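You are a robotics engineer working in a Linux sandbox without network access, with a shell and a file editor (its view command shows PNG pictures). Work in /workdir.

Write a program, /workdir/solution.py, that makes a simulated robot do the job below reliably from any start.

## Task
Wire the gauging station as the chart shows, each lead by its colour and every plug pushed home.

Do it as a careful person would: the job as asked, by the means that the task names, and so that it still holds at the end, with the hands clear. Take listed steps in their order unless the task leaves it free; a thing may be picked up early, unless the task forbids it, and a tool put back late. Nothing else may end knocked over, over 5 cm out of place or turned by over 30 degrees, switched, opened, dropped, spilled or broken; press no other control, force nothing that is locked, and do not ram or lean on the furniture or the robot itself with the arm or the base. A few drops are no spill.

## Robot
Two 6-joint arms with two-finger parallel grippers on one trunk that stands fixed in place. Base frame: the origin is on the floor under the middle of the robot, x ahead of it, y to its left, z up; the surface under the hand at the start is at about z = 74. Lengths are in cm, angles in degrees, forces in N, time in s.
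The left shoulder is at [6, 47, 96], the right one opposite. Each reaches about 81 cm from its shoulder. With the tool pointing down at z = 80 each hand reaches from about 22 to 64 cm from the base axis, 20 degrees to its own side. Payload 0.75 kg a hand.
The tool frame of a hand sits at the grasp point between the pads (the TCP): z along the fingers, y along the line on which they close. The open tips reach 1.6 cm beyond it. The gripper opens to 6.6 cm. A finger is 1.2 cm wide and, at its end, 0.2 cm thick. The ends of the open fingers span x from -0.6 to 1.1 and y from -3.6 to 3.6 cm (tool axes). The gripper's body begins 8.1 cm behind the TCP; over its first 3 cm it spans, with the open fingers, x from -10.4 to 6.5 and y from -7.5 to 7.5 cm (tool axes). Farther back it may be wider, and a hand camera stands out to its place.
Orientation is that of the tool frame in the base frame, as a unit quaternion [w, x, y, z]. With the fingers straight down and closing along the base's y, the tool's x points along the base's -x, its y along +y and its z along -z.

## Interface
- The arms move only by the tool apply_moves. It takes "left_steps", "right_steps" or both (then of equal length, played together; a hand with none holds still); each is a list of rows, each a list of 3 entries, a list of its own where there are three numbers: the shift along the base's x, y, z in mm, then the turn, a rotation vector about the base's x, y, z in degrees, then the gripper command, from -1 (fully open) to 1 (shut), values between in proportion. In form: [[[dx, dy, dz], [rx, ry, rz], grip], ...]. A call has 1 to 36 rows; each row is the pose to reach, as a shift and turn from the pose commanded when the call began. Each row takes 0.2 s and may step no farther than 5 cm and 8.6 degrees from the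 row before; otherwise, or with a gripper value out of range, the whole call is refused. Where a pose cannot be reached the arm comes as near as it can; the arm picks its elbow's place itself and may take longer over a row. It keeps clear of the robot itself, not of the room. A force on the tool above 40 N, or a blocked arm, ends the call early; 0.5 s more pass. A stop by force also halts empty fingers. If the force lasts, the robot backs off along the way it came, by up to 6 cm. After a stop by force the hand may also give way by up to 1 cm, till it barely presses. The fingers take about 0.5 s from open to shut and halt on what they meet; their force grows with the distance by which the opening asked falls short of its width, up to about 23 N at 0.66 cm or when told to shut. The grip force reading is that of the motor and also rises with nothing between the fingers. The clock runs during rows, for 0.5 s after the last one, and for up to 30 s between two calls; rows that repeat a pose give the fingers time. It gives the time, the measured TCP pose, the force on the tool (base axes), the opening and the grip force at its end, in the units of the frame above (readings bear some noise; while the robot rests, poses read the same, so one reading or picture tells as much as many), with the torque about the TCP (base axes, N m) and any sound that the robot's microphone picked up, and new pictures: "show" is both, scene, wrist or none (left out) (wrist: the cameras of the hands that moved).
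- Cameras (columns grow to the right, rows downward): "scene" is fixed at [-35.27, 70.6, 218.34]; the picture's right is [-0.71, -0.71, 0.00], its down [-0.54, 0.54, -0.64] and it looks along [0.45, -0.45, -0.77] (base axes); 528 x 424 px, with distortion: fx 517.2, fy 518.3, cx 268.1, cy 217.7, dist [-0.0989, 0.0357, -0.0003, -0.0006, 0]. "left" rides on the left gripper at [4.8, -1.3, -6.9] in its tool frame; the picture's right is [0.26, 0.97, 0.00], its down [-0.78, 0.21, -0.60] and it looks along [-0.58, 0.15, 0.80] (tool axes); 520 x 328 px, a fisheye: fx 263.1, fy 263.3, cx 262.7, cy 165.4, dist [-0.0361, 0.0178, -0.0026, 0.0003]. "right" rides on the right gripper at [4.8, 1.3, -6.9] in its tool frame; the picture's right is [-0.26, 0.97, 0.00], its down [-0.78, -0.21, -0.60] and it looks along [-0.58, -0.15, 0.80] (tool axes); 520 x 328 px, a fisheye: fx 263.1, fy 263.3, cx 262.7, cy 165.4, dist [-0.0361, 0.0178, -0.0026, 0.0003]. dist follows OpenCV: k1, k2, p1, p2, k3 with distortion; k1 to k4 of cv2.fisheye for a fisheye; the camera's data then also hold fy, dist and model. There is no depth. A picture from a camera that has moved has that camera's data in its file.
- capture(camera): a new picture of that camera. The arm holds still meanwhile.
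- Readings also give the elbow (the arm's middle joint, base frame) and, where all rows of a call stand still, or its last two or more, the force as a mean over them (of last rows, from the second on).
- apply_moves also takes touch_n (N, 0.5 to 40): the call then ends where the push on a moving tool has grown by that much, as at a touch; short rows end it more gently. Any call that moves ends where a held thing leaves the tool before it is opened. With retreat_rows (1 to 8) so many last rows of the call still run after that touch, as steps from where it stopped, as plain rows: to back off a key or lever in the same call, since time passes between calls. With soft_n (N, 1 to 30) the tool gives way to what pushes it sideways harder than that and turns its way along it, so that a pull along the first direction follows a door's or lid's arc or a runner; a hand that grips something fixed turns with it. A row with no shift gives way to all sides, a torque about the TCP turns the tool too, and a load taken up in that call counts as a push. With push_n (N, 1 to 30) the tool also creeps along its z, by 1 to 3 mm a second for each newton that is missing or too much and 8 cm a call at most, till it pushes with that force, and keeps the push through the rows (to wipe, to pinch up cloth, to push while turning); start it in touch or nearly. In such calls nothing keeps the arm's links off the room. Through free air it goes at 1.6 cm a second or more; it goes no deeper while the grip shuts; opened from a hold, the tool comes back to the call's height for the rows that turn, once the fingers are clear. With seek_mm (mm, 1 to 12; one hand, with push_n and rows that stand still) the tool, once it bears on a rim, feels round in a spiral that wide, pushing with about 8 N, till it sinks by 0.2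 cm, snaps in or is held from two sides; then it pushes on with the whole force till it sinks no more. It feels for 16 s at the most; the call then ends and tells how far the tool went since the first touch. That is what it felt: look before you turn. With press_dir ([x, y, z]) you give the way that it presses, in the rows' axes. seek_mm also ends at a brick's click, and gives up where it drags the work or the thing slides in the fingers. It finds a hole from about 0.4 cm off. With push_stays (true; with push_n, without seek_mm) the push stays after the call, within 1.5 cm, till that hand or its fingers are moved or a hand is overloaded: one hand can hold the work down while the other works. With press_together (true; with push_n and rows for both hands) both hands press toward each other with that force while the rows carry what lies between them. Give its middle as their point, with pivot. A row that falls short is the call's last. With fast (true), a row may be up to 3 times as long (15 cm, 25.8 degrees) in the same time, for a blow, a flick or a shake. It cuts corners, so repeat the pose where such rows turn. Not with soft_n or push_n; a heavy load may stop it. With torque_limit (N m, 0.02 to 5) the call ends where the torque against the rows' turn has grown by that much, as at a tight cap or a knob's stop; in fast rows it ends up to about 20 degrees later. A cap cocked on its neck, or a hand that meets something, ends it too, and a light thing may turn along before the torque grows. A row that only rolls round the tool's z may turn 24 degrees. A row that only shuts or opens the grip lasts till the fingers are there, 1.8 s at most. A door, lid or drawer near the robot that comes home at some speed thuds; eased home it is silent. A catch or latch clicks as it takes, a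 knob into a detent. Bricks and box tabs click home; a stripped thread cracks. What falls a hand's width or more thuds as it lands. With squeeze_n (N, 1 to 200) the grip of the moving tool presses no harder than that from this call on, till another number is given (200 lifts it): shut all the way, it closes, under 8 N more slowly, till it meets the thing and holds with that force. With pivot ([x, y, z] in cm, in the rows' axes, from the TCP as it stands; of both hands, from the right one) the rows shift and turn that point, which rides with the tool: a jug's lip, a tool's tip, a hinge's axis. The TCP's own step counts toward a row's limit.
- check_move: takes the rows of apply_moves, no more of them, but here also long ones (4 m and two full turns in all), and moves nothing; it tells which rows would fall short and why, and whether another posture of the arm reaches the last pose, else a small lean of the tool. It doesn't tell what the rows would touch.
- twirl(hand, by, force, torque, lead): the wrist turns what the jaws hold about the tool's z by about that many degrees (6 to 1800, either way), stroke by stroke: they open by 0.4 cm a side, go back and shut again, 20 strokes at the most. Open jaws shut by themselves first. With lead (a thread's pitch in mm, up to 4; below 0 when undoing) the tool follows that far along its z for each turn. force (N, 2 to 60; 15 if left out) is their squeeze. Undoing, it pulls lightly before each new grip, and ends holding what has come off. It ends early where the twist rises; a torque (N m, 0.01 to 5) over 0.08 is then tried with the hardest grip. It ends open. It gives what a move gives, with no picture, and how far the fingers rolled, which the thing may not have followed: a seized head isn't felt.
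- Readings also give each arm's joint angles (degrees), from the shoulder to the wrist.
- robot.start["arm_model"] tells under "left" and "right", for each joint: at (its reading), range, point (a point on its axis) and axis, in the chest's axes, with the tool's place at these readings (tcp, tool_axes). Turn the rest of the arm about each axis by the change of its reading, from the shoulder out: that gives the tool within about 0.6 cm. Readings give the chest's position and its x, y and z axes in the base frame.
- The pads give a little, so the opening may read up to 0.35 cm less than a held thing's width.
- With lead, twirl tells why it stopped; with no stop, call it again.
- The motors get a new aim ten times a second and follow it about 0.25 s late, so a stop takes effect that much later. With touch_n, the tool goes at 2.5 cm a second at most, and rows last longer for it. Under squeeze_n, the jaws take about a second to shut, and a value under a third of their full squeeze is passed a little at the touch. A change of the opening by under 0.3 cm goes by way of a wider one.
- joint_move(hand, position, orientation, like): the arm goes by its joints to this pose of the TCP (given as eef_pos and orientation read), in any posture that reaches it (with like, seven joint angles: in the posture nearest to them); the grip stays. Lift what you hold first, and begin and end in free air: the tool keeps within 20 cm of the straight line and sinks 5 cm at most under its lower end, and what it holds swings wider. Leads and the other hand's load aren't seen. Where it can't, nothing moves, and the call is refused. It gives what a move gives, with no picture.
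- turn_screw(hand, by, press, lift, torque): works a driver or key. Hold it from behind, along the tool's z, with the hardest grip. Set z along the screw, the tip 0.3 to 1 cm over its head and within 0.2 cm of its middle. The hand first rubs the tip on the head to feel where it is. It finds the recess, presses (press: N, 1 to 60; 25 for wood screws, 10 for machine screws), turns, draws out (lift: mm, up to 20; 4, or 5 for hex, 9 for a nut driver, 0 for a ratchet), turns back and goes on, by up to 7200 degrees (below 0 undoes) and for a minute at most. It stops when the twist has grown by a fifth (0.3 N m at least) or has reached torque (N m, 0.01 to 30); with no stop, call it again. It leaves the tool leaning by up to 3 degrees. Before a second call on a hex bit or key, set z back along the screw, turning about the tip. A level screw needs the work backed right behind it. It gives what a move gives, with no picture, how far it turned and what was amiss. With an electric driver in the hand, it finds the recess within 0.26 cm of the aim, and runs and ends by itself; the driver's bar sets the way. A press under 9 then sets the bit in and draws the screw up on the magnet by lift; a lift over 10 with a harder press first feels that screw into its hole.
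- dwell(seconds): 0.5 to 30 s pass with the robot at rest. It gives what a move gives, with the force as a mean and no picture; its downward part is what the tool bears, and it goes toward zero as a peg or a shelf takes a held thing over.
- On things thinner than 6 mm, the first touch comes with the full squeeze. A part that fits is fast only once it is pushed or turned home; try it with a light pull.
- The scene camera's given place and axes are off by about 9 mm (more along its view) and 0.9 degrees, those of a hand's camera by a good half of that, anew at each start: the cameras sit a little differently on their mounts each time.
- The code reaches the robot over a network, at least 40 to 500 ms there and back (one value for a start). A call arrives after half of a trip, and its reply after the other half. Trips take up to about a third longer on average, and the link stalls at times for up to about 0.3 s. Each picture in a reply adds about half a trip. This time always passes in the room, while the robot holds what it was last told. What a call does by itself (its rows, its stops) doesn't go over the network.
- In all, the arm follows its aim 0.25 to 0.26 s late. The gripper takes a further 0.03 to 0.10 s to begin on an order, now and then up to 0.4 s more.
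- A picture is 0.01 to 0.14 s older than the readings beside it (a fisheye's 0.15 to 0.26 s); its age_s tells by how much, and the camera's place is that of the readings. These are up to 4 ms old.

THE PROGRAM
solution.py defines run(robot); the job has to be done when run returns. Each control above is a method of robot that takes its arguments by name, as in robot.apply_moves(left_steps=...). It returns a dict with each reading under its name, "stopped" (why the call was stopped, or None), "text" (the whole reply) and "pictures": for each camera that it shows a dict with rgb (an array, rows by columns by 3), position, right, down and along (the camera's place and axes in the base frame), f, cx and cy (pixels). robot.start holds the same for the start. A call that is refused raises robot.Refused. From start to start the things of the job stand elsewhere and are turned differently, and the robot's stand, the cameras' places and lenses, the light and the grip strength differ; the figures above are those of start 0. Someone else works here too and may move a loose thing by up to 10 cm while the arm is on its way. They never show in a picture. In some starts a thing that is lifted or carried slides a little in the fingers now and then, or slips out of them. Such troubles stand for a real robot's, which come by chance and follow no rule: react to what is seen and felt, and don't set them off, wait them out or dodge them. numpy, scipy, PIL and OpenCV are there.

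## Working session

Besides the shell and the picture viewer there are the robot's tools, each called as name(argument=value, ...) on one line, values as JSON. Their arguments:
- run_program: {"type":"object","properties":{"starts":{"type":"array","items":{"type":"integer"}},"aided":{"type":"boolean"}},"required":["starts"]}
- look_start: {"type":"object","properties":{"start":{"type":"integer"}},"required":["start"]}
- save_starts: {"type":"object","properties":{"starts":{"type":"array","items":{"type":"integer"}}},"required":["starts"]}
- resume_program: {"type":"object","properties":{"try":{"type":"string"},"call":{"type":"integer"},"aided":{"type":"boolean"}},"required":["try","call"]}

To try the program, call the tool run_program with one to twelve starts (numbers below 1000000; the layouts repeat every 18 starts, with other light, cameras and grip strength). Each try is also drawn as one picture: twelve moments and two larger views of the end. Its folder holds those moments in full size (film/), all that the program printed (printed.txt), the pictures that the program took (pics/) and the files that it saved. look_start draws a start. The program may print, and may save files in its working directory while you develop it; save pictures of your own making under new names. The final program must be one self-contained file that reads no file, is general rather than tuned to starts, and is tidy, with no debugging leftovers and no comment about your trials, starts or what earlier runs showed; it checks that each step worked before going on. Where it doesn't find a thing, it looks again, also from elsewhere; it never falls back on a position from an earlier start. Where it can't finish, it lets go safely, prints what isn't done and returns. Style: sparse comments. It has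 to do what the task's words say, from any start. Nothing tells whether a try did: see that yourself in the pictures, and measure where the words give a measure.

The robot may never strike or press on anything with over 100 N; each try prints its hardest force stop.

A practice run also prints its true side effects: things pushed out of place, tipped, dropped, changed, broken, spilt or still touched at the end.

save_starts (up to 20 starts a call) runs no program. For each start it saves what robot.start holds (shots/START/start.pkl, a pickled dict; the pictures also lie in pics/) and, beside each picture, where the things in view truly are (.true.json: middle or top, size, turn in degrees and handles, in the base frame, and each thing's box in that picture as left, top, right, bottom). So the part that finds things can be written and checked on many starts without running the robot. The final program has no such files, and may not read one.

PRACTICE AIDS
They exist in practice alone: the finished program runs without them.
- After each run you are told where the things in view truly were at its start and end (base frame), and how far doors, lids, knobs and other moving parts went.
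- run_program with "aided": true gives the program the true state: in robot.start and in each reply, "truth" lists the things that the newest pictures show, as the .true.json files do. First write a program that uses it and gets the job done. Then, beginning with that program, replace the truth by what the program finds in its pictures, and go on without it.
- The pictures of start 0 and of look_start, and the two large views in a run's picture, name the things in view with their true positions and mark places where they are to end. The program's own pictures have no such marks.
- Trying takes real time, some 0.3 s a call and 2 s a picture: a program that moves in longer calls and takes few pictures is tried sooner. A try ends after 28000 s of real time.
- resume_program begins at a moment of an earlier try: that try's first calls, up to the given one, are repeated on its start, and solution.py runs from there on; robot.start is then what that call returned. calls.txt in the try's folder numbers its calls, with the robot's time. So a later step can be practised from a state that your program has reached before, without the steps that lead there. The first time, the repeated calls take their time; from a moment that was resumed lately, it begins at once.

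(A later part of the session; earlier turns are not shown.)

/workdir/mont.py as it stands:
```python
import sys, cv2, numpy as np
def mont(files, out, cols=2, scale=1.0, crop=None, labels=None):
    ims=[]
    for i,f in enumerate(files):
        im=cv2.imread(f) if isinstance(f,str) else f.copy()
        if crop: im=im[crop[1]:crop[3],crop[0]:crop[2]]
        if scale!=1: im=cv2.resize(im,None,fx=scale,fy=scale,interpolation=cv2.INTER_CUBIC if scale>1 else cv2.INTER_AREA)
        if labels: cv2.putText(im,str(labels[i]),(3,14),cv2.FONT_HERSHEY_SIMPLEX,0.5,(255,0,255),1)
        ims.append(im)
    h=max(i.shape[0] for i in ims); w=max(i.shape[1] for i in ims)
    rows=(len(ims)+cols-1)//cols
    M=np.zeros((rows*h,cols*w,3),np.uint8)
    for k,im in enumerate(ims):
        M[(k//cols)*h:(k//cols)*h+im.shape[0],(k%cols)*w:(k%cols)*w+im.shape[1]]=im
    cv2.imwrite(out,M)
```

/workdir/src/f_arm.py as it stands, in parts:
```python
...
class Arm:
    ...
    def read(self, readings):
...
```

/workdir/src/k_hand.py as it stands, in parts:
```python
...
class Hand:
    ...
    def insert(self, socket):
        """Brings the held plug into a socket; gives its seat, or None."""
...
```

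```bash
cd /workdir; cut -c1-125 runs/013_start0/events.txt | grep -v "overview 0\|hover \[" | sed 's/stopped in row [0-9]* (\([a-z]*\) hand): the force on the tool passed its limit.*/40N/' | head -150
```

```text
 18 STEP yellow B [31.5  19.15 74.59] 128 m2.8 left 20 21 0 direct try 0
 27  take ok [-0.09  0.06 -0.04] w 1.56 tip 0.70
 30  held ok [-0.04 -0.08 -0.03] [-6. -1.  0.] 0.73
 30  ring [0.04 0.07 0.12] roll 0
 33  front [-0.4   0.06 -0.07] ([48.8, 22.6, 78.0], 88)
 34 heard snap
 35  pushed ok [ 1.01 -0.05 -0.35] ([50.1, 22.5, 78.0], 90)
 40 STEP yellow 3 [ 44.88 -14.86  74.63] -67 m2.5 right 24 14 0 direct try 0
 45  take ok [0.16 0.09 0.24] w 1.44 tip 0.35
 47  held ok [ 0.04 -0.04 -0.18] [-3. -1. -1.] 0.82
 47  ring [ 0.11  0.1  -0.07] roll 0
 50  front [-0.38 -0.07 -0.18] ([48.8, -7.1, 77.9], 89)
 51 heard snap
 52 STOP 40N
 52  pushed ok [ 0.94  0.01 -0.23] ([50.1, -7.0, 78.0], 90)
 57 STEP green KEY [ 34.33 -22.97  74.68] -133 m2.8 right 20 -21 0 direct try 0
 66  take ok [ 0.14  0.24 -0.19] w 1.40 tip 0.70
 69  held ok [ 0.39 -0.03  0.51] [-1. -4.  0.] 0.79
 69  ring [-0.    0.01 -0.05] roll -6
 72  front [-0.32 -0.07 -0.08] ([48.8, -29.5, 78.1], 89)
 73 heard snap
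 74  pushed ok [ 1.04 -0.08 -0.39] ([50.1, -29.5, 78.0], 90)
 79 STEP green KEY [40.67 -3.37 74.77] 74 m2.3 right 20 0 0 direct try 0
 84  take ok [ 0.66 -0.08  0.13] w 1.60 tip 0.35
 86  held ok [-0.05  0.08 -0.19] [0. 1. 1.] 0.79
 88  held ok [-0.03  0.02  0.03] [ 0. -0.  0.] 0.78
 88  ring [ 0.04  0.08 -0.06] roll 0
 90 heard pop
 91  front [ 0.07 -0.86 -0.33] ([49.1, -13.2, 77.8], 90)
 93 STOP 40N
 93  pushed FAILED [ 1.2   2.08 -1.26] ([49.2, -10.4, 77.3], 68)
 95  held ok [-1.06 -0.08  0.12] [-0. 17. -2.] 0.87
 95  ring NO SEAT
 97  LAID [ 42.51 -11.05  76.46]
102 STEP green KEY [40.71 -8.98 74.71] 47 m2.7 right 20 -7 0 direct try 1
107  take ok [ 0.04  0.02 -0.1 ] w 1.40 tip 0.35
109  held ok [-0.01 -0.02  0.15] [ 0.  4. -0.] 0.80
111  held ok [-0.   -0.01 -0.01] [ 0.  1. -0.] 0.81
113  held ok [ 0.01 -0.   -0.  ] [-0. -0.  0.] 0.80
113  ring [0. 0. 0.] roll 0
116  front [-0.36  0.12  0.02] ([48.7, -12.3, 78.2], 91)
117 STOP 40N
118 STOP 40N
118  pushed FAILED [ 0.9   0.04 -0.54] ([49.8, -12.2, 77.9], 94)
120  held ok [-0.04  0.    0.05] [ 0. -8. -0.] 0.81
120  ring NO SEAT
122  LAID [ 41.91 -10.88  75.97]
127 STEP green KEY [40.34 -8.45 74.7 ] 44 m2.7 right 20 -7 0 direct try 2
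132  take ok [-0.06  0.18 -0.03] w 1.40 tip 0.35
134  held ok [-0.08  0.01  0.04] [1. 3. 1.] 0.78
136  held ok [-0.  0.  0.] [1. 0. 0.] 0.78
138  held ok [ 0. -0. -0.] [ 0.  0. -0.] 0.77
138  ring [0. 0. 0.] roll 0
141  front [-0.41  0.06 -0.1 ] ([48.6, -12.4, 78.1], 90)
142 STOP 40N
143 STOP 40N
143  pushed FAILED [ 0.88  0.16 -0.69] ([49.8, -12.2, 77.8], 95)
145  held ok [-0.05 -0.03  0.11] [ -0. -10.  -1.] 0.79
145  ring NO SEAT
147  LAID [ 41.59 -10.95  76.14]
152 STEP white DATA [ 38.76 -37.66  74.61] -91 m2.2 right 20 0 0 direct try 0
157  take ok [-0.05 -0.04 -0.13] w 1.40 tip 0.35
159  held ok [ 0.02 -0.01  0.11] [ 1. -1. -0.] 0.76
159  ring [-0.03  0.   -0.03] roll -12
162  front [-0.51 -0.07 -0.12] ([48.6, -42.4, 78.1], 89)
163 heard snap
164  pushed ok [ 1.1  -0.18 -0.36] ([50.1, -42.5, 78.0], 90)
172  overview 1 r2.8 g2.5 b2.4 b2.2 w1.6 g2.6 r2.2 w2.1
172 STEP white PRINT [35.31 -6.53 74.68] 103 m2.1 right 24 0 0 direct try 0
177  take ok [0.04 0.2  0.21] w 1.40 tip 0.35
179  held ok [-0.1  -0.    0.05] [ 2. -1. -0.] 0.81
179  ring [-0.02  0.06 -0.01] roll 0
182  front [-0.26 -0.07 -0.09] ([48.8, -17.8, 78.0], 89)
183 heard snap
184 STOP 40N
184  pushed ok [ 1.07 -0.07 -0.3 ] ([50.1, -17.8, 78.0], 90)
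189 STEP blue C [29.84 23.87 74.68] 85 m2.6 left 20 0 0 direct try 0
194  take ok [ 0.15  0.04 -0.11] w 1.40 tip 0.35
196  held ok [0.04 0.02 0.18] [-1. -2.  0.] 0.80
196  ring [0.11 0.03 0.09] roll 0
199  front [-0.3   0.   -0.11] ([48.9, 16.5, 78.0], 88)
200 heard snap
201 STOP 40N
201  pushed ok [ 0.93 -0.02 -0.33] ([50.1, 16.5, 78.0], 90)
206 STEP blue 1 [29.26 -5.75 74.7 ] -110 m2.7 left 24 7 0 direct try 0
211  take ok [ 0.05 -0.14 -0.  ] w 1.40 tip 0.35
213  held ok [-0.    0.01  0.04] [-1.  0. -0.] 0.83
213  ring [0.07 0.   0.05] roll -6
216  front [-0.18 -0.08  0.18] ([49.0, 3.7, 78.3], 90)
217 STOP 40N
217  pushed FAILED [-0.05 -1.43 -0.74] ([49.1, 2.5, 77.5], 87)
219  held ok [ 0.    0.   -0.01] [-0. -0.  0.] 0.83
219  ring [0.06 0.03 0.08] roll -6
222  front [-0.28  0.08 -0.1 ] ([48.9, 3.9, 78.1], 89)
223 heard snap
224 STOP 40N
224  pushed ok [ 0.97 -0.09 -0.31] ([50.1, 3.8, 78.0], 90)
229 STEP green KEY [38.49 -7.36 74.8 ] 69 m2.7 right 20 7 0 direct try 3
234  take ok [-0.03  0.16  0.15] w 1.44 tip 0.35
236  LAID [42.21 -6.67 76.3 ]
241 STEP red A [34.   29.13 74.65] 94 m2.8 left 20 0 0 direct try 0
246  take ok [-0.07  0.23  0.04] w 1.40 tip 0.35
248  held ok [-0.21  0.01  0.06] [-0. -1.  2.] 0.83
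248  ring NO SEAT
250  LAID [41.63 27.99 76.21]
255 STEP red 2 [35.93 -9.88 74.64] -66 m2.8 right 24 7 0 direct try 0
260  take ok [-0.05  0.04 -0.18] w 1.40 tip 0.35
262  held ok [ 0.09 -0.02  0.23] [-0. -0.  0.] 0.80
264  held ok [ 0.01 -0.01 -0.01] [ 0.  0. -0.] 0.79
266  held ok [-0.02  0.    0.02] [ 0. -0.  0.] 0.80
266  ring [ 0.17  0.12 -0.08] roll 12
269  front [-0.11 -0.18  0.02] ([49.1, -1.8, 78.1], 90)
270 heard snap
271 STOP 40N
271  pushed ok [ 0.93  0.08 -0.23] ([50.1, -1.5, 78.0], 90)
276 STEP red A [41.75 28.2  74.65] 32 m2.7 left 24 0 0 direct try 1
281  take ok [ 0.09 -0.08 -0.01] w 1.40 tip 0.35
283  held ok [-0.01  0.02  0.14] [-1. -2. -2.] 0.82
283  ring [0.01 0.02 0.12] roll 12
286  front [-0.32 -0.05 -0.07] ([48.8, 28.4, 78.0], 88)
287 heard snap
288  pushed ok [ 1.04  0.06 -0.26] ([50.1, 28.4, 78.0], 90)
293 STEP green KEY [42.09 -7.02 74.77] 54 m2.3 right 20 7 0 direct try 4
298  take ok [0.19 0.06 0.06] w 1.40 tip 0.35
300  held ok [-0.04 -0.03 -0.03] [-1. -0.  0.] 0.81
302  held ok [ 0.01 -0.   -0.  ] [-1. -0.  0.] 0.82
304  held ok [-0.01  0.    0.  ] [-0.  0. -0.] 0.82
304  ring [-0.08  0.09  0.04] roll 0
307  front [-0.41 -0.02 -0.1 ] ([48.5, -12.3, 78.1], 89)
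308 STOP 40N
309 STOP 40N
309  pushed FAILED [ 0.93  0.01 -0.52] ([49.8, -12.2, 77.9], 92)
311  held ok [-0.01  0.01  0.03] [ 1. -7. -1.] 0.80
311  ring NO SEAT
313  LAID [ 42.14 -10.76  76.4 ]
318 STEP green KEY [41.86 -9.67 74.73] 32 m2.5 right 20 -7 0 direct try 5
323  take ok [-0.03  0.05 -0.02] w 1.40 tip 0.35
325  held ok [ 0.07 -0.02  0.03] [ 1. -0. -1.] 0.78
327  held ok [ 0.01  0.   -0.01] [ 1. -0.  0.] 0.78
327  ring [ 0.07  0.05 -0.06] roll 0
330  front [-0.44 -0.12 -0.27] ([48.7, -12.5, 77.8], 89)
331 STOP 40N
331  pushed FAILED [ 0.13  0.48 -0.61] ([49.1, -12.0, 77.7], 87)
333  held ok [-0.11 -0.    0.04] [-0. -2.  1.] 0.79
335  held ok [-0.  0.  0.] [-0.  0.  0.] 0.76
337  held ok [-0.  0.  0.] [-0. -0.  0.] 0.77
337  ring [-0.13  0.12  0.04] roll 0
340  front [-0.37  0.06 -0.02] ([48.5, -12.2, 78.2], 89)
341 STOP 40N
341  pushed FAILED [ 0.33  1.26 -0.58] ([49.2, -11.3, 77.8], 79)
```

```bash
cd /workdir && cat > dev/show.py <<'E'
import sys,glob,os
sys.path.insert(0,'/workdir')
from mont import mont
d='/workdir/runs/'+sys.argv[1]; fs=[]; lab=[]
sc=float(os.environ.get('S',1))
for c in sys.argv[2:]:
    f=sorted(glob.glob(d+'/pics/*.png'))
    import pickle
    fs.append(c)
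import pickle,cv2
S,L=pickle.load(open(d+'/log.pkl','rb'))
ims=[]
for c in map(int,sys.argv[2:]):
    while L[c-1][0]!='capture': c+=1
    ims.append(list(L[c-1][2]['pictures'].values())[0]['rgb'][::-1,::-1,::-1].copy()); lab.append(c)
mont(ims,'/workdir/v/a.png',int(os.environ.get('C',3)),sc,labels=lab)
E
S=0.9 python3 dev/show.py 013_start0 16 18 21 38 55 56 77 78 81 86 109 304
```

```text
(no output)
```

View /workdir/v/a.png

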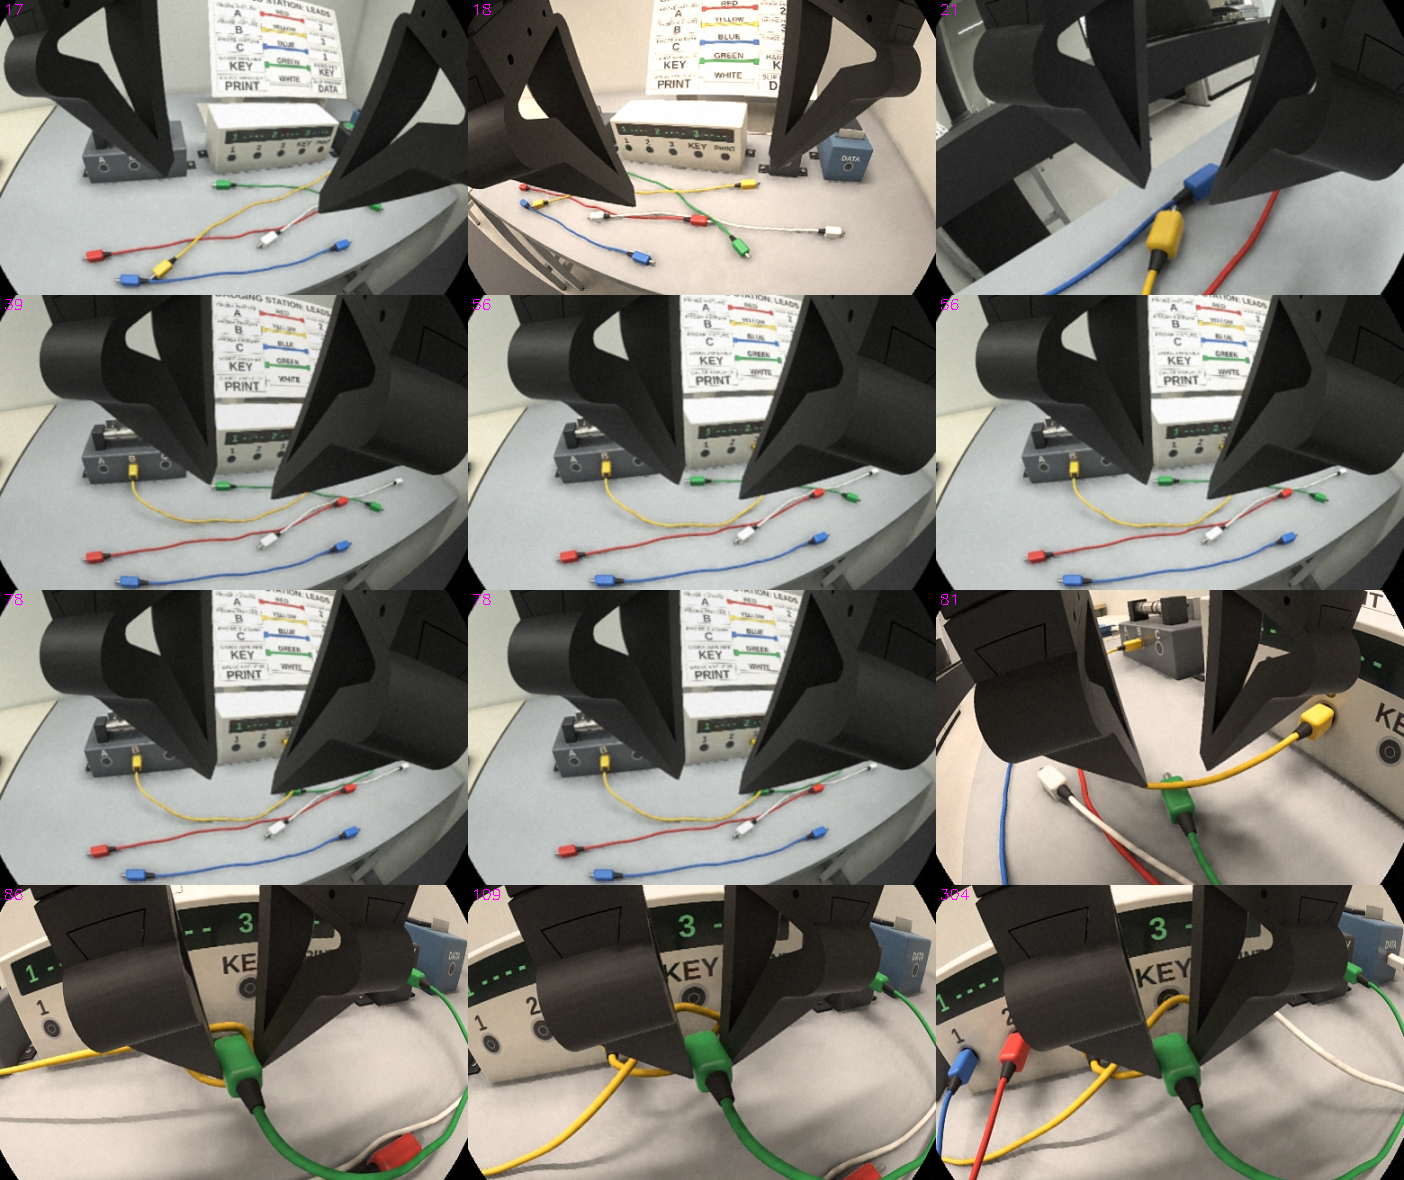

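```bash
cd /workdir && cat > dev/ev.py <<'E'
"""compact digest of events: one line per step"""
import sys,re,glob
for d in sys.argv[1:]:
    L=open(d+'/events.txt').read().split('\n'); out=[]; cur=None
    for l in L:
        m=re.match(r'\s*(\d+) +(\w+) ?(.*)',l)
        if not m: continue
        n,k,r=m.groups()
        if k=='STEP':
            if cur: out.append(cur)
            p=r.split(); mm=re.match(r'(\w+) (\w+) \[(.*?)\] (-?\d+) m(\S+) (\w+) (\S+) (\S+) (\S+) (\w+) try (\d+)',r); c,s,pos,h,me,hand,pi,ro,sk,di,t=mm.groups(); x,y,z=map(float,pos.split())
            cur=f'{n} {c[0]}{s[:3]} ({x:.0f},{y:.0f},{h}) {hand[0]}{pi}/{ro}'+(f'/{sk} DETOUR' if di!='direct' else '')
        elif cur is None: cur=''
        elif k=='take':
            w=re.search(r'w (\S+) tip (\S+)',r).groups()
            if w!=('1.40','0.35') or 'FAILED' in r: cur+=f' take{"FAIL" if "FAILED" in r else ""} w{w[0]}'+('^' if float(w[1])>0.5 else '')
        elif k=='hover':
            if 'NOT' in r: cur+=' NOTSEEN'
        elif k=='held':
            if 'FAILED' in r: cur+=' HELDFAIL'
            else:
                v=[float(x) for x in re.sub(r'[\[\]]',' ',r).split()[1:]]
                cur+=f' h({v[0]:.1f},{v[2]:.1f},{v[4]:.0f})' if abs(v[0])>.5 or abs(v[2])>.4 or abs(v[4])>6 else ' h'
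        elif k=='ring':
            if 'NO' in r: cur+=' NOSEAT'
        elif k=='front':
            v=[float(x) for x in re.search(r'\[(.*?)\]',r).group(1).split()]
            if max(abs(v[1]),abs(v[2]))>0.17: cur+=f' f({v[1]:.2f},{v[2]:.2f})'
        elif k=='pushed':
            v=[float(x) for x in re.search(r'\[(.*?)\]',r).group(1).split()]; t=re.search(r'\(\[([\d.]+),.*\], (\d+)',r)
            cur+=f' {"ok" if "ok" in r else "MISS"}{v[0]:.1f}'+(f'[{t.group(1)},{t.group(2)}]' if t and (not t.group(1).endswith('.1') or abs(int(t.group(2))-90)>1) else '')
        elif k=='heard': cur+=' '+('s' if r=='snap' else r.upper())
        elif k=='STOP': cur+=' !' if 'force on the tool' in r else ' STOP:'+r[25:70]
        elif k=='overview':
            if r[0]!='0': cur+=' o'+r[0]
        elif k=='out':
            p=r.split(); t=re.search(r'\(\[([\d.]+),.*\], (\d+)',r)
            if not cur.startswith('OUT'): out.append(cur); cur='OUT'
            cur+=f' {p[0][0]}{p[1]}'+(f'[{t.group(1)},{t.group(2)}]' if t and (not t.group(1).endswith('.1') or abs(int(t.group(2))-90)>1) else '')
        else: cur+=f' {k}'+('' if k=='LAID' else ' '+r[:70])
    out.append(cur or ''); print('==',d); print('\n'.join(o for o in out if o))
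E
python3 dev/ev.py runs/013_start{5,7,10,13,15,17}
```

```text
== runs/013_start5
 o1
21 wDAT (43,-35,-71) r20/14 take w1.39 h s ok0.8
39 wPRI (37,-8,64) r20/0 take w1.39 h s ok0.7
56 yB (41,26,89) l20/-7 take w1.39 h s ok0.9
73 y3 (41,-15,-69) r28/14 take w1.39 h ! MISS0.1[44.3,97] h(-0.1,0.1,-10) NOSEAT LAID
93 y3 (37,-7,-2) r24/0 take w1.39 h s ! ok0.8
110 rA (32,15,101) l20/14 take w1.39 h(-0.1,0.5,-4) NOSEAT LAID
125 r2 (35,-10,-72) r24/7 take w1.39 h s ! ok0.8
142 rA (35,28,51) l24/0 take w1.39 h s ok1.1 o1
162 bC (24,16,85) l20/7 takeFAIL w2.68
171 gKEY (36,-25,-74) r24/0 take w1.39 h s ok0.8
188 gKEY (28,-5,96) r24/7 take w1.41 h s ! ok0.8
205 b1 (22,-17,-93) r24/-14 take w1.41 h ! s ! ok0.9 o1
226 bC (23,23,97) l20/14 take w1.39 h f(0.14,-0.41) s ok0.9[45.1,88]
OUT r0.08 y0.22 b0.20 b0.28 r0.16 y0.30 g0.26 w0.33 g0.23 w0.38 ! MISS0.4[45.0,95] AGAIN False o1 o2 o3 o4 o5 o6 UNFINISHED no loose plug is left that can be taken
== runs/013_start7
24 yB (46,9,90) l20/-21 take w1.53 h s ! ok0.8
41 y3 (44,-26,-70) r24/7 NOTSEEN o1
52 wDAT (42,-40,-77) r20/0 Traceback (most recent call last):
== runs/013_start10
18 wDAT (46,-45,-93) r20/14 take w1.39 h s ok1.0
35 wPRI (48,-9,68) r20/-28 take w1.47 h NOSEAT LAID
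49 wPRI (42,-17,24) r20/-7 take w1.39 h s ! ok0.9
66 y3 (45,-13,-89) r24/21 take w1.61 h s ! ok0.9
83 yB (46,31,71) l24/-7 take w1.39 h f(0.22,-0.12) s ! ok1.0
100 rA (35,19,102) l20/7 take w1.39 h s ok1.0
118 r2 (40,-10,-80) r20/7 h(-0.6,-0.3,-1) NOSEAT LAID o1
135 r2 (43,-6,-42) r24/7 take w1.39 HELDFAIL NOSEAT LAID o1
153 r2 (43,-5,-52) r24/14 h(0.3,-0.6,-1) STOP:and): the held thing left the tool; the comma ! MISS2.2[49.7,94] o1
175 gKEY (35,-27,-86) r20/0 take w1.38 h s ok1.0 o1
196 gKEY (31,-6,103) r24/0 take w1.39 h s ! ok1.0 o1 o2
219 bC (41,26,65) l24/0 take w1.38 h h s ! ok1.0 o1
241 b1 (37,-10,-96) l28/14 take w1.39 h STOP:nd): the arm was blocked; the commanded pose  MISS-0.0[49.1,87] h h STOP:nd): the arm was blocked; the commanded pose  MISS-0.1[49.1,87] h ! MISS0.1[49.3,90] LAID o1
277 b1 (42,2,-24) l24/0 take w1.39 h f(0.05,-0.23) s ! ok1.0 o1 o2 o3 o4 o5 o6 UNFINISHED no loose plug is left that can be taken
== runs/013_start13
18 yB (51,27,90) l20/-14 take w1.50 h s ! ok0.9
35 y3 (53,-15,-63) r28/21 take w1.48 h h ! s ! ok1.1
54 gKEY (53,-34,-87) r20/14 take w1.39 h h s ! ok1.2
73 gKEY (44,-2,88) r24/-7 h h POP h ! s ! ok1.1
94 wDAT (46,-33,-88) r20/0 take w1.38 h h s ok1.1
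113 wPRI (44,-9,80) r24/0 take w1.39 h s ! ok1.1
130 rA (44,31,87) l20/0 take w1.38 h s ok1.1
147 r2 (42,-9,-85) r20/14 take w1.38 h h ! s ! ok1.0
166 bC (34,12,89) l20/0 take w1.39 h s ! ok1.0[55.0,88]
183 b1 (34,-6,-113) l28/7 h f(0.11,-0.38) ! MISS0.2[54.2,90] h ! s ! ok1.1
OUT r-0.04 yNone[54.0,90] b0.07[55.0,89] b0.07 r0.11 y0.24[55.0,91] g0.09 w0.07 g-0.08 w0.04 o1
229 yB (54,16,14) l28/-14 o1
238 yB (54,16,16) l36/-14 o1
247 yB (54,16,15) l40/-14 o1 o2
259 yB (54,16,22) l24/-14/-20 DETOUR o1
268 yB (54,16,15) l28/-14 o1
277 yB (54,16,14) l40/-14 o1 o2 o3 o4 o5 o6 UNFINISHED no loose plug is left that can be taken
== runs/013_start15
18 wDAT (41,-33,-94) r20/0 h f(-0.18,-0.02) s ok0.7 ! o1
38 yB (35,15,105) l20/7 take w1.44 h s ok1.0 o1
59 y3 (44,-17,-73) r24/7 take w1.44 h s ! ok0.8
77 wPRI (35,-8,98) r20/0 h s ok0.8
94 rA (42,20,85) l20/0 take w1.60 h(0.2,-0.7,-4) s ok1.0
111 r2 (38,-11,-91) r20/7 take w1.41 h h h ! ! MISS1.0[49.9,95] h(-0.0,0.1,-11) NOSEAT LAID
136 r2 (43,-5,-30) r24/7 take w1.41 h ! MISS-0.2[49.1,86] h s ! ok0.7
159 b1 (40,-6,-86) l28/7 take w1.41 h ! MISS-0.0[49.1,86] h s ! ok0.9
182 bC (37,26,91) l24/0 h s ok0.9
199 gKEY (35,-34,-90) r20/0 h s ok0.7[50.0,94]
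216 gKEY (33,-6,96) r20/0 h h s ! ok0.7
OUT r0.07 y0.25[50.0,92] b0.19 b0.12 r0.34 y0.33 g0.17 w0.36 ! MISS0.6[50.1,92] AGAIN False g0.38[50.0,93] ! MISS0.8[50.0,93] AGAIN False w0.42 ! MISS0.7[50.0,93] AGAIN False o1 o2 o3 o4 o5 o6 UNFINISHED no loose plug is left that can be taken
== runs/013_start17
18 wDAT (38,-40,-97) r20/0 take w1.41 h s ok0.9
36 wPRI (43,-9,70) r20/-21 take w1.41 h s ok0.9
53 yB (40,17,70) l24/0 take w1.39 h s ok1.0
70 y3 (37,-20,-85) r24/0 take w1.41 h(-0.1,-0.3,10) h f(-0.21,0.03) s ok1.1
89 rA (34,30,84) l20/0 take w1.39 h s ok1.1
106 r2 (37,-10,-76) r20/7 take w1.41 h s ! ok1.0
123 gKEY (33,-24,-83) r24/0 take w1.41 h s ok1.0
140 gKEY (28,-6,102) r24/7 take w1.43 h s ! ok1.0
157 bC (25,17,93) l20/7 take w1.41 h s ok1.0
174 b1 (26,-7,-110) l24/0 take w1.41 h ! s ! ok0.9
OUT r-0.04 y0.15 b0.09 b0.08 r0.01 y0.08 g0.06 w0.16 g0.12 w0.14
```

```bash
cd /workdir && ls && wc -l src/*.py dev/*.py && cat build.py && cat src/a_geom.py src/b_view.py src/c_plug.py
```

```text
build.py
dev
mont.py
pics
runs
shots
solution.py
src
start0
v
    74 src/a_geom.py
   115 src/b_view.py
   148 src/c_plug.py
    67 src/d_socket.py
    56 src/e_finger.py
   168 src/f_arm.py
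   192 src/g_station.py
    88 src/h_chart.py
    87 src/i_survey.py
   134 src/j_plan.py
   158 src/k_hand.py
   136 src/l_job.py
    18 dev/a1.py
    28 dev/a10.py
    23 dev/a11.py
     7 dev/a12.py
    24 dev/a13.py
    38 dev/a14.py
    39 dev/a15.py
    39 dev/a16.py
    10 dev/a17.py
    22 dev/a18.py
    31 dev/a19.py
    13 dev/a2.py
    13 dev/a20.py
    23 dev/a21.py
     5 dev/a22.py
    20 dev/a23.py
     9 dev/a24.py
    14 dev/a25.py
    14 dev/a26.py
    10 dev/a3.py
    10 dev/a4.py
     7 dev/a5.py
    12 dev/a6.py
    13 dev/a7.py
    30 dev/a8.py
    61 dev/a9.py
    25 dev/b1.py
    14 dev/b2.py
    13 dev/b3.py
    14 dev/b4.py
    19 dev/b5.py
    30 dev/b6.py
    32 dev/b7.py
     9 dev/b8.py
    12 dev/b9.py
    35 dev/base0.py
     7 dev/cal4.py
    50 dev/cam0.py
    41 dev/ev.py
    19 dev/exp1.py
    23 dev/exp2.py
    21 dev/exp3.py
    33 dev/exp4.py
    19 dev/exp5.py
    16 dev/exp6.py
    27 dev/hook0.py
    34 dev/hook1.py
    57 dev/hook2.py
    25 dev/kin0.py
    33 dev/lib.py
    16 dev/show.py
  2580 total
import sys, glob
parts=[open(f).read().rstrip('\n')+'\n' for f in sorted(glob.glob('/workdir/src/*.py'))]+[open(f).read() for f in sys.argv[1:]]
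open('/workdir/solution.py','w').write('\n\n'.join(parts))
compile(open('/workdir/solution.py').read(),'solution.py','exec')
"""Wires the gauging station: reads the chart, then plugs in both ends of each lead.

Lengths are in cm. A frame is a rotation matrix whose columns are its axes.
"""
import copy
import functools
import itertools
import re

import cv2
import numpy as np
from PIL import Image, ImageDraw, ImageFont
from scipy.optimize import linear_sum_assignment
from scipy.spatial.transform import Rotation

BENCH = 74.0
HANDS = ('left', 'right')
SIDE = {'left': 1.0, 'right': -1.0}
X, Y, Z = np.eye(3)


# Geometry

def unit(v):
    return v / np.maximum(np.linalg.norm(v, axis=-1, keepdims=True), 1e-9)


def turn(vector):
    return cv2.Rodrigues(np.asarray(vector, float))[0]


def turn_of(frame):
    return Rotation.from_matrix(frame).as_rotvec()


def about_y(angle):
    c, s = np.cos(angle), np.sin(angle)
    return np.array([[c, 0, s], [0, 1, 0], [-s, 0, c]])


def about_z(angle):
    c, s = np.cos(angle), np.sin(angle)
    return np.array([[c, -s, 0], [s, c, 0], [0, 0, 1]])


def heading(vector):
    return float(np.degrees(np.arctan2(vector[1], vector[0])))


def tool_frame(yaw, pitch, roll=0.0):
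    """Fingers down, leaning by pitch toward yaw and by roll about that way; camera behind."""
    return (about_z(np.radians(yaw)) @ turn(np.radians(roll) * X)
            @ about_y(-np.radians(pitch)) @ np.diag([-1.0, 1.0, -1.0]))


def near(first, second, distance, angle):
    """Whether two poses are within a distance and an angle of each other."""
    swing = np.degrees(np.linalg.norm(turn_of(first[1] @ second[1].T)))
    return np.linalg.norm(first[0] - second[0]) < distance and swing < angle


def grid(*axes):
    return np.array(list(itertools.product(*axes)), float)


def box_distance(points, low, high):
    beyond = np.maximum(points - high, low - points)
    return np.linalg.norm(np.maximum(beyond, 0), axis=-1) + np.minimum(beyond.max(axis=-1), 0)


def ramp(value, low, high):
    return np.clip((value - low) / (high - low), 0, 1)


# Pictures

class View:
    """A picture of a hand's fisheye camera, with the camera's pose."""

    def __init__(self, picture):
        self.rgb = picture['rgb'].astype(np.float32)
        self.pos = np.array(picture['position'], float)
        u, _, vt = np.linalg.svd(np.array([picture[k] for k in ('right', 'down', 'along')], float).T)
        self.frame = u @ vt
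        self.focal = np.array([picture['f'], picture['fy']])
        self.centre = np.array([picture['cx'], picture['cy']])
        self.lens = np.append(np.asarray(picture['dist'], float)[3::-1], 1.0)
        self.grey = self.rgb.mean(axis=2)
        self.smooth = cv2.GaussianBlur(self.rgb, (0, 0), 0.6)
        rows, cols = np.indices(self.grey.shape)
        self.round = np.float32(np.linalg.norm((np.dstack([cols, rows]) - self.centre) / self.focal, axis=2) < 0.95)
        self.free = self.round
        self.maps = {}

    def placed(self, pos, frame):
        view = copy.copy(self)
        view.pos, view.frame = pos, frame
        return view

    def project(self, points):
        q = (points - self.pos) @ self.frame
        radius = np.maximum(np.hypot(q[..., 0], q[..., 1]), 1e-9)
        angle = np.minimum(np.arctan2(radius, q[..., 2]), 1.8)
        scale = angle * np.polyval(self.lens, angle ** 2) / radius
        return q[..., :2] * scale[..., None] * self.focal + self.centre

    def rays(self, pixels):
        flat = (np.asarray(pixels, float) - self.centre) / self.focal
        radius = angle = np.linalg.norm(flat, axis=-1, keepdims=True)
        for _ in range(5):
            angle = radius / np.polyval(self.lens, angle ** 2)
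        return np.concatenate([unit(flat) * np.sin(angle), np.cos(angle)], -1) @ self.frame.T

    def sample(self, image, points):
        return pick(image, self.project(points))

    def colour(self, name):
        """How much each pixel looks like a lead's colour, or like 'black' rubber (0 to 1)."""
        if not self.maps:
            self.maps.update(colour_maps(self.smooth))
        return self.maps[name]


def pick(image, pixels):
    """Bilinear samples of an image; 0 outside it."""
    flat = np.asarray(pixels, np.float32).reshape(-1, 2)
    padded = np.pad(flat, ((0, -len(flat) % 256), (0, 0))).reshape(-1, 256, 2)
    values = cv2.remap(image, padded, None, cv2.INTER_LINEAR)
    return values.reshape(-1, *image.shape[2:])[:len(flat)].reshape(*pixels.shape[:-1], *image.shape[2:])


def colour_maps(rgb):
    top, low = rgb.max(axis=2), rgb.min(axis=2)
    plain = (top > np.percentile(top, 55)) & (low > 0.7 * top) & (top < 250)
    tint = np.median(rgb[plain], axis=0) if plain.any() else np.full(3, 150, np.float32)
    balanced = rgb * (tint.mean() / tint)
    r, g, b = (balanced / (balanced.max(axis=2, keepdims=True) + 12)).transpose(2, 0, 1)
    grey = balanced.mean(axis=2)
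    small = cv2.resize(np.minimum(grey, 255).astype(np.uint8), None, fx=0.25, fy=0.25, interpolation=cv2.INTER_AREA)
    lit = np.maximum(small, np.uint8(0.5 * tint.mean()))
    around = cv2.resize(cv2.medianBlur(lit, 21), grey.shape[::-1]).astype(np.float32)
    pale = 1 - ramp(np.maximum(np.maximum(r, g), b) - np.minimum(np.minimum(r, g), b), 0.18, 0.32)
    return {'red': ramp(r - g - np.abs(g - b), 0.12, 0.32),
            'yellow': ramp(np.minimum(g - b, 1.5 * (r - b) - 0.2), 0.18, 0.36),
            'blue': ramp(b - np.maximum(r, g), 0.2, 0.36),
            'green': ramp(g - np.maximum(r, b), 0.12, 0.3),
            'white': ramp(grey / around, 1.03, 1.15) * pale,
            'black': (1 - ramp(balanced.max(axis=2) / tint.mean(), 0.42, 0.66)).astype(np.float32),
            'pale': pale * ramp(grey / tint.mean(), 0.35, 0.55)}


def peaks(score, radius, least):
    """Rows and columns of a map's local maxima, best first."""
    wide = cv2.dilate(score, np.ones((2 * radius + 1,) * 2, np.uint8))
    found = []
    for spot in sorted(np.argwhere((score >= wide) & (score > least)), key=lambda s: -score[tuple(s)]):
        if all(np.abs(spot - other).max() > radius for other in found):
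            found.append(spot)
    return found


def edge_offsets(profile, offsets, weight):
    """Where each row of edge strengths peaks, to a fraction of a step, and how strongly."""
    best = np.clip(np.argmax(profile * weight, axis=1), 1, len(offsets) - 2)
    rows = np.arange(len(profile))
    a, b, c = (profile[rows, best + k] for k in (-1, 0, 1))
    shift = np.clip(0.5 * (a - c) / np.minimum(a - 2 * b + c, -1e-6), -1, 1)
    return offsets[best] + shift * (offsets[1] - offsets[0]), b


def pose_step(view, pos, frame, model, normals, gaps, weights, prior):
    """One robust Gauss-Newton step that moves a model's outline onto the edges found.

    prior is (pos, frame, spread): the expected pose and its spread, in that frame's axes.
    """
    pos0, frame0, spread = prior
    arms = model @ frame.T
    pixels = view.project(pos + arms)
    moves = [np.broadcast_to(a, arms.shape) for a in frame0.T] + [np.cross(a, arms) for a in frame0.T]
    jac = np.array([((view.project(pos + arms + 1e-3 * m) - pixels) * normals).sum(1) for m in moves]).T / 1e-3
    away = np.r_[pos - pos0, turn_of(frame @ frame0.T)].reshape(2, 3) @ frame0
    stiff = 1 / np.asarray(spread) ** 2
    step = np.zeros(6)
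    for width in (2.5, 1.2, 0.7):
        w = weights / (1 + ((gaps - jac @ step) / width) ** 2)
        step = np.linalg.solve(jac.T * w @ jac + np.diag(stiff), jac.T * w @ gaps - stiff * away.ravel())
    return pos + frame0 @ step[:3], turn(frame0 @ step[3:]) @ frame, gaps - jac @ step


# Plugs. A plug's frame sits in the middle of its body, with x along the pin.

COLOURS = ('red', 'yellow', 'blue', 'green', 'white')
BODY_HALF = np.array([1.4, 0.75, 0.75])
PIN_TIP = 2.2
LYING = BENCH + BODY_HALF[2]


def circle(x, radius, count=24):
    angles = np.arange(count) * 2 * np.pi / count
    return np.c_[np.full(count, x), radius * np.cos(angles), radius * np.sin(angles)]


def rounded_box(half, radius):
    ball = unit(grid(*[np.linspace(0, 1, 4)] * 3)[1:])
    return ((half - radius + radius * ball) * grid(*[(-1, 1)] * 3)[:, None]).reshape(-1, 3)


BODY = rounded_box(BODY_HALF, 0.35)
BOOT = np.r_[circle(-1.4, 0.48), circle(-2.62, 0.3)]
CORD = np.r_[circle(-2.62, 0.26), circle(-3.6, 0.36)]


class Plug:
    def __init__(self, colour, pos, frame, score=0.0):
        self.colour, self.pos, self.frame = colour, pos, frame
        self.score = self.merit = score

    @property
    def axis(self):
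        return self.frame[:, 0]

    def carried(self, pos, frame):
        """A plug that is given in a tool's frame, with the tool at this pose."""
        return Plug(self.colour, pos + frame @ self.pos, frame @ self.frame)


def outline(view, pos, frame, cloud):
    """The silhouette of a convex cloud: model points on it, their pixels and outward normals, the polygon."""
    pixels = view.project(pos + cloud @ frame.T)
    order = cv2.convexHull(pixels.astype(np.float32), returnPoints=False).ravel()
    order = np.append(order, order[0])
    sides = np.diff(pixels[order], axis=0)
    run = np.r_[0, np.cumsum(np.linalg.norm(sides, axis=1))]
    stops = np.linspace(0, run[-1], int(np.clip(run[-1] / 1.5, 16, 110)), endpoint=False)
    model = np.array([np.interp(stops, run, cloud[order, k]) for k in range(3)]).T
    along = unit(sides[np.searchsorted(run, stops, side='right') - 1])
    return model, view.project(pos + model @ frame.T), along[:, ::-1] * [1, -1], pixels[order]


def inside(polygon, pixels, margin=0.0):
    normals = unit(np.diff(polygon, axis=0))[:, ::-1] * [1, -1]
    return (pixels @ normals.T - (polygon[:-1] * normals).sum(1)).max(axis=1) < margin


def plug_outline(view, pos, frame):
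    """The visible contour of body and boot, and which of its points belong to the boot."""
    body, boot, cord = (outline(view, pos, frame, cloud) for cloud in (BODY, BOOT, CORD))
    from_behind = (view.pos - pos) @ frame[:, 0] < -BODY_HALF[0] - 1.0
    keep_body = ~inside(boot[3], body[1], 1.0)
    keep_boot = ~inside(cord[3], boot[1], 0.5) & (from_behind | ~inside(body[3], boot[1], 1.0))
    model, pixels, normals = (np.r_[body[k][keep_body], boot[k][keep_boot]] for k in range(3))
    return model, pixels, normals, np.arange(len(model)) >= keep_body.sum()


def fit_plug(view, colour, pos, frame, prior, reaches):
    """Refines a plug's pose on the edges of its body and boot; the score is the share that fits."""
    own = view.colour('pale' if colour == 'white' else colour)
    for reach in reaches:
        model, pixels, normals, on_boot = plug_outline(view, pos, frame)
        offsets = np.linspace(-reach - 0.5, reach + 0.5, int(4 * reach) + 3)
        line = pixels[:, None] + normals[:, None] * offsets[:, None]
        inner, outer = line - 0.9 * normals[:, None], line + 0.9 * normals[:, None]
        strength = np.linalg.norm(pick(view.smooth, outer) - pick(view.smooth, inner), axis=2)
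        deep, far = line - 1.8 * normals[:, None], line + 1.8 * normals[:, None]
        body = pick(own, deep) * (1 if colour == 'white' else 1 - 0.8 * pick(own, far))
        boot = pick(view.colour('black'), deep) * (pick(view.grey, outer) > pick(view.grey, inner))
        belongs = np.where(on_boot[:, None], boot, body) + 0.02
        gaps, found = edge_offsets(strength, offsets, belongs * np.exp(-0.5 * (offsets / reach) ** 2))
        right_side = belongs[np.arange(len(gaps)), np.abs(offsets - gaps[:, None]).argmin(1)]
        seen = pick(view.free, pixels) > 0.99
        weights = ramp(found, 6, 40) * ramp(right_side, 0.1, 0.5) * seen
        pos, frame, misses = pose_step(view, pos, frame, model, normals, gaps, 2 * weights, prior)
    fits = (np.abs(misses) < 1.0) * ramp(weights, 0.05, 0.3)
    return Plug(colour, pos, frame, float(fits.mean()))


def plug_likeness(view, colour, pos, axis):
    """How well plugs at these places and with these axes explain the picture's colours."""
    across = unit(np.cross(axis, pos - view.pos))

    def mean(name, spots):
        points = pos[:, None] + spots[:, :1] * axis[:, None] + spots[:, 1:] * across[:, None]
        return view.sample(view.colour(name), points).mean(axis=1)

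    boot = grid((-2.3, -2.0), (-0.12, 0.12))
    return (mean(colour, grid((-0.9, -0.45, 0, 0.45, 0.9), (-0.45, 0, 0.45)))
            - 0.7 * mean(colour, grid((-0.8, 0, 0.8), (-1.35, 1.35)))
            - 0.3 * mean(colour, grid((2.4,), (-0.4, 0, 0.4)))
            + 0.6 * mean('black', boot) - 0.3 * mean(colour, boot)
            - 0.4 * mean('black', grid((-2.4, -2.1), (-0.95, 0.95)))
            + 0.25 * mean(colour, grid((-3.3, -3.0), (0,))))


def plug_at(view, colour, spot, height_doubt):
    """The plug that lies best near a spot, or None."""
    trials = grid(np.radians(np.arange(0, 360, 12)), np.arange(-0.9, 1, 0.3), np.arange(-0.9, 1, 0.3))
    axes = np.c_[np.cos(trials[:, 0]), np.sin(trials[:, 0]), np.zeros(len(trials))]
    places = spot + np.c_[trials[:, 1:], np.zeros(len(trials))]
    likeness = plug_likeness(view, colour, places, axes)
    best = np.argmax(likeness)
    if likeness[best] < 0.7:
        return None
    pos, frame = places[best], about_z(trials[best, 0])
    reach = np.clip(90 / np.linalg.norm(pos - view.pos), 2, 7)
    prior = (pos, frame, (1, 1, height_doubt, 0.12, 0.06, 0.4))
    plug = fit_plug(view, colour, pos, frame, prior, (reach, 0.7 * reach, 2, 1.5, 1.5))
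    plug.merit = plug.score + plug_likeness(view, colour, plug.pos[None], plug.axis[None])[0]
    return plug if plug.score > 0.45 and plug.merit > 1.5 else None


def find_plugs(view, colours, on_bench, height_doubt=0.3):
    """The plugs of these colours that lie on the bench, best first."""
    xs, ys = np.arange(12, 70, 0.2), view.pos[1] + np.arange(-45, 45, 0.2)
    plane = np.stack(np.broadcast_arrays(xs[:, None], ys, LYING), -1)
    pixels = view.project(plane)
    allowed = (np.linalg.norm(plane - view.pos, axis=2) < 3.2 * (view.pos[2] - LYING)) & on_bench(plane)
    allowed &= cv2.dilate(pick(view.colour('black') * view.free, pixels), np.ones((25, 25), np.uint8)) > 0.3
    plugs = []
    for colour in colours:
        top = pick(view.colour(colour) * view.free, pixels)
        blobs = (cv2.GaussianBlur(top, (0, 0), 2.3) - cv2.blur(top, (35, 35))) * allowed
        plugs += [plug_at(view, colour, plane[tuple(spot)], height_doubt) for spot in peaks(blobs, 6, 0.36)[:15]]
    plugs = sorted(filter(None, plugs), key=lambda p: -p.merit)
    return [p for k, p in enumerate(plugs) if all(np.linalg.norm(p.pos - q.pos) > 1.3 for q in plugs[:k])]


def refit_plug(view, expected, along, up, spread):
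    """A plug near its expected pose, looked for at these shifts along and above its axis."""
    fits = []
    for tilt in np.radians([0, -15, 15]):
        frame = expected.frame @ about_y(tilt)
        places = expected.pos + grid(along, (0,), up) @ frame.T
        likeness = plug_likeness(view, expected.colour, places, np.tile(frame[:, 0], (len(places), 1)))
        pos = places[np.argmax(likeness - 0.2 * np.linalg.norm(places - expected.pos, axis=1))]
        prior = (expected.pos, expected.frame, spread)
        fits.append(fit_plug(view, expected.colour, pos, frame, prior, (8, 6, 4, 2, 1.5, 1.5)))
    return max(fits, key=lambda plug: plug.score)
```

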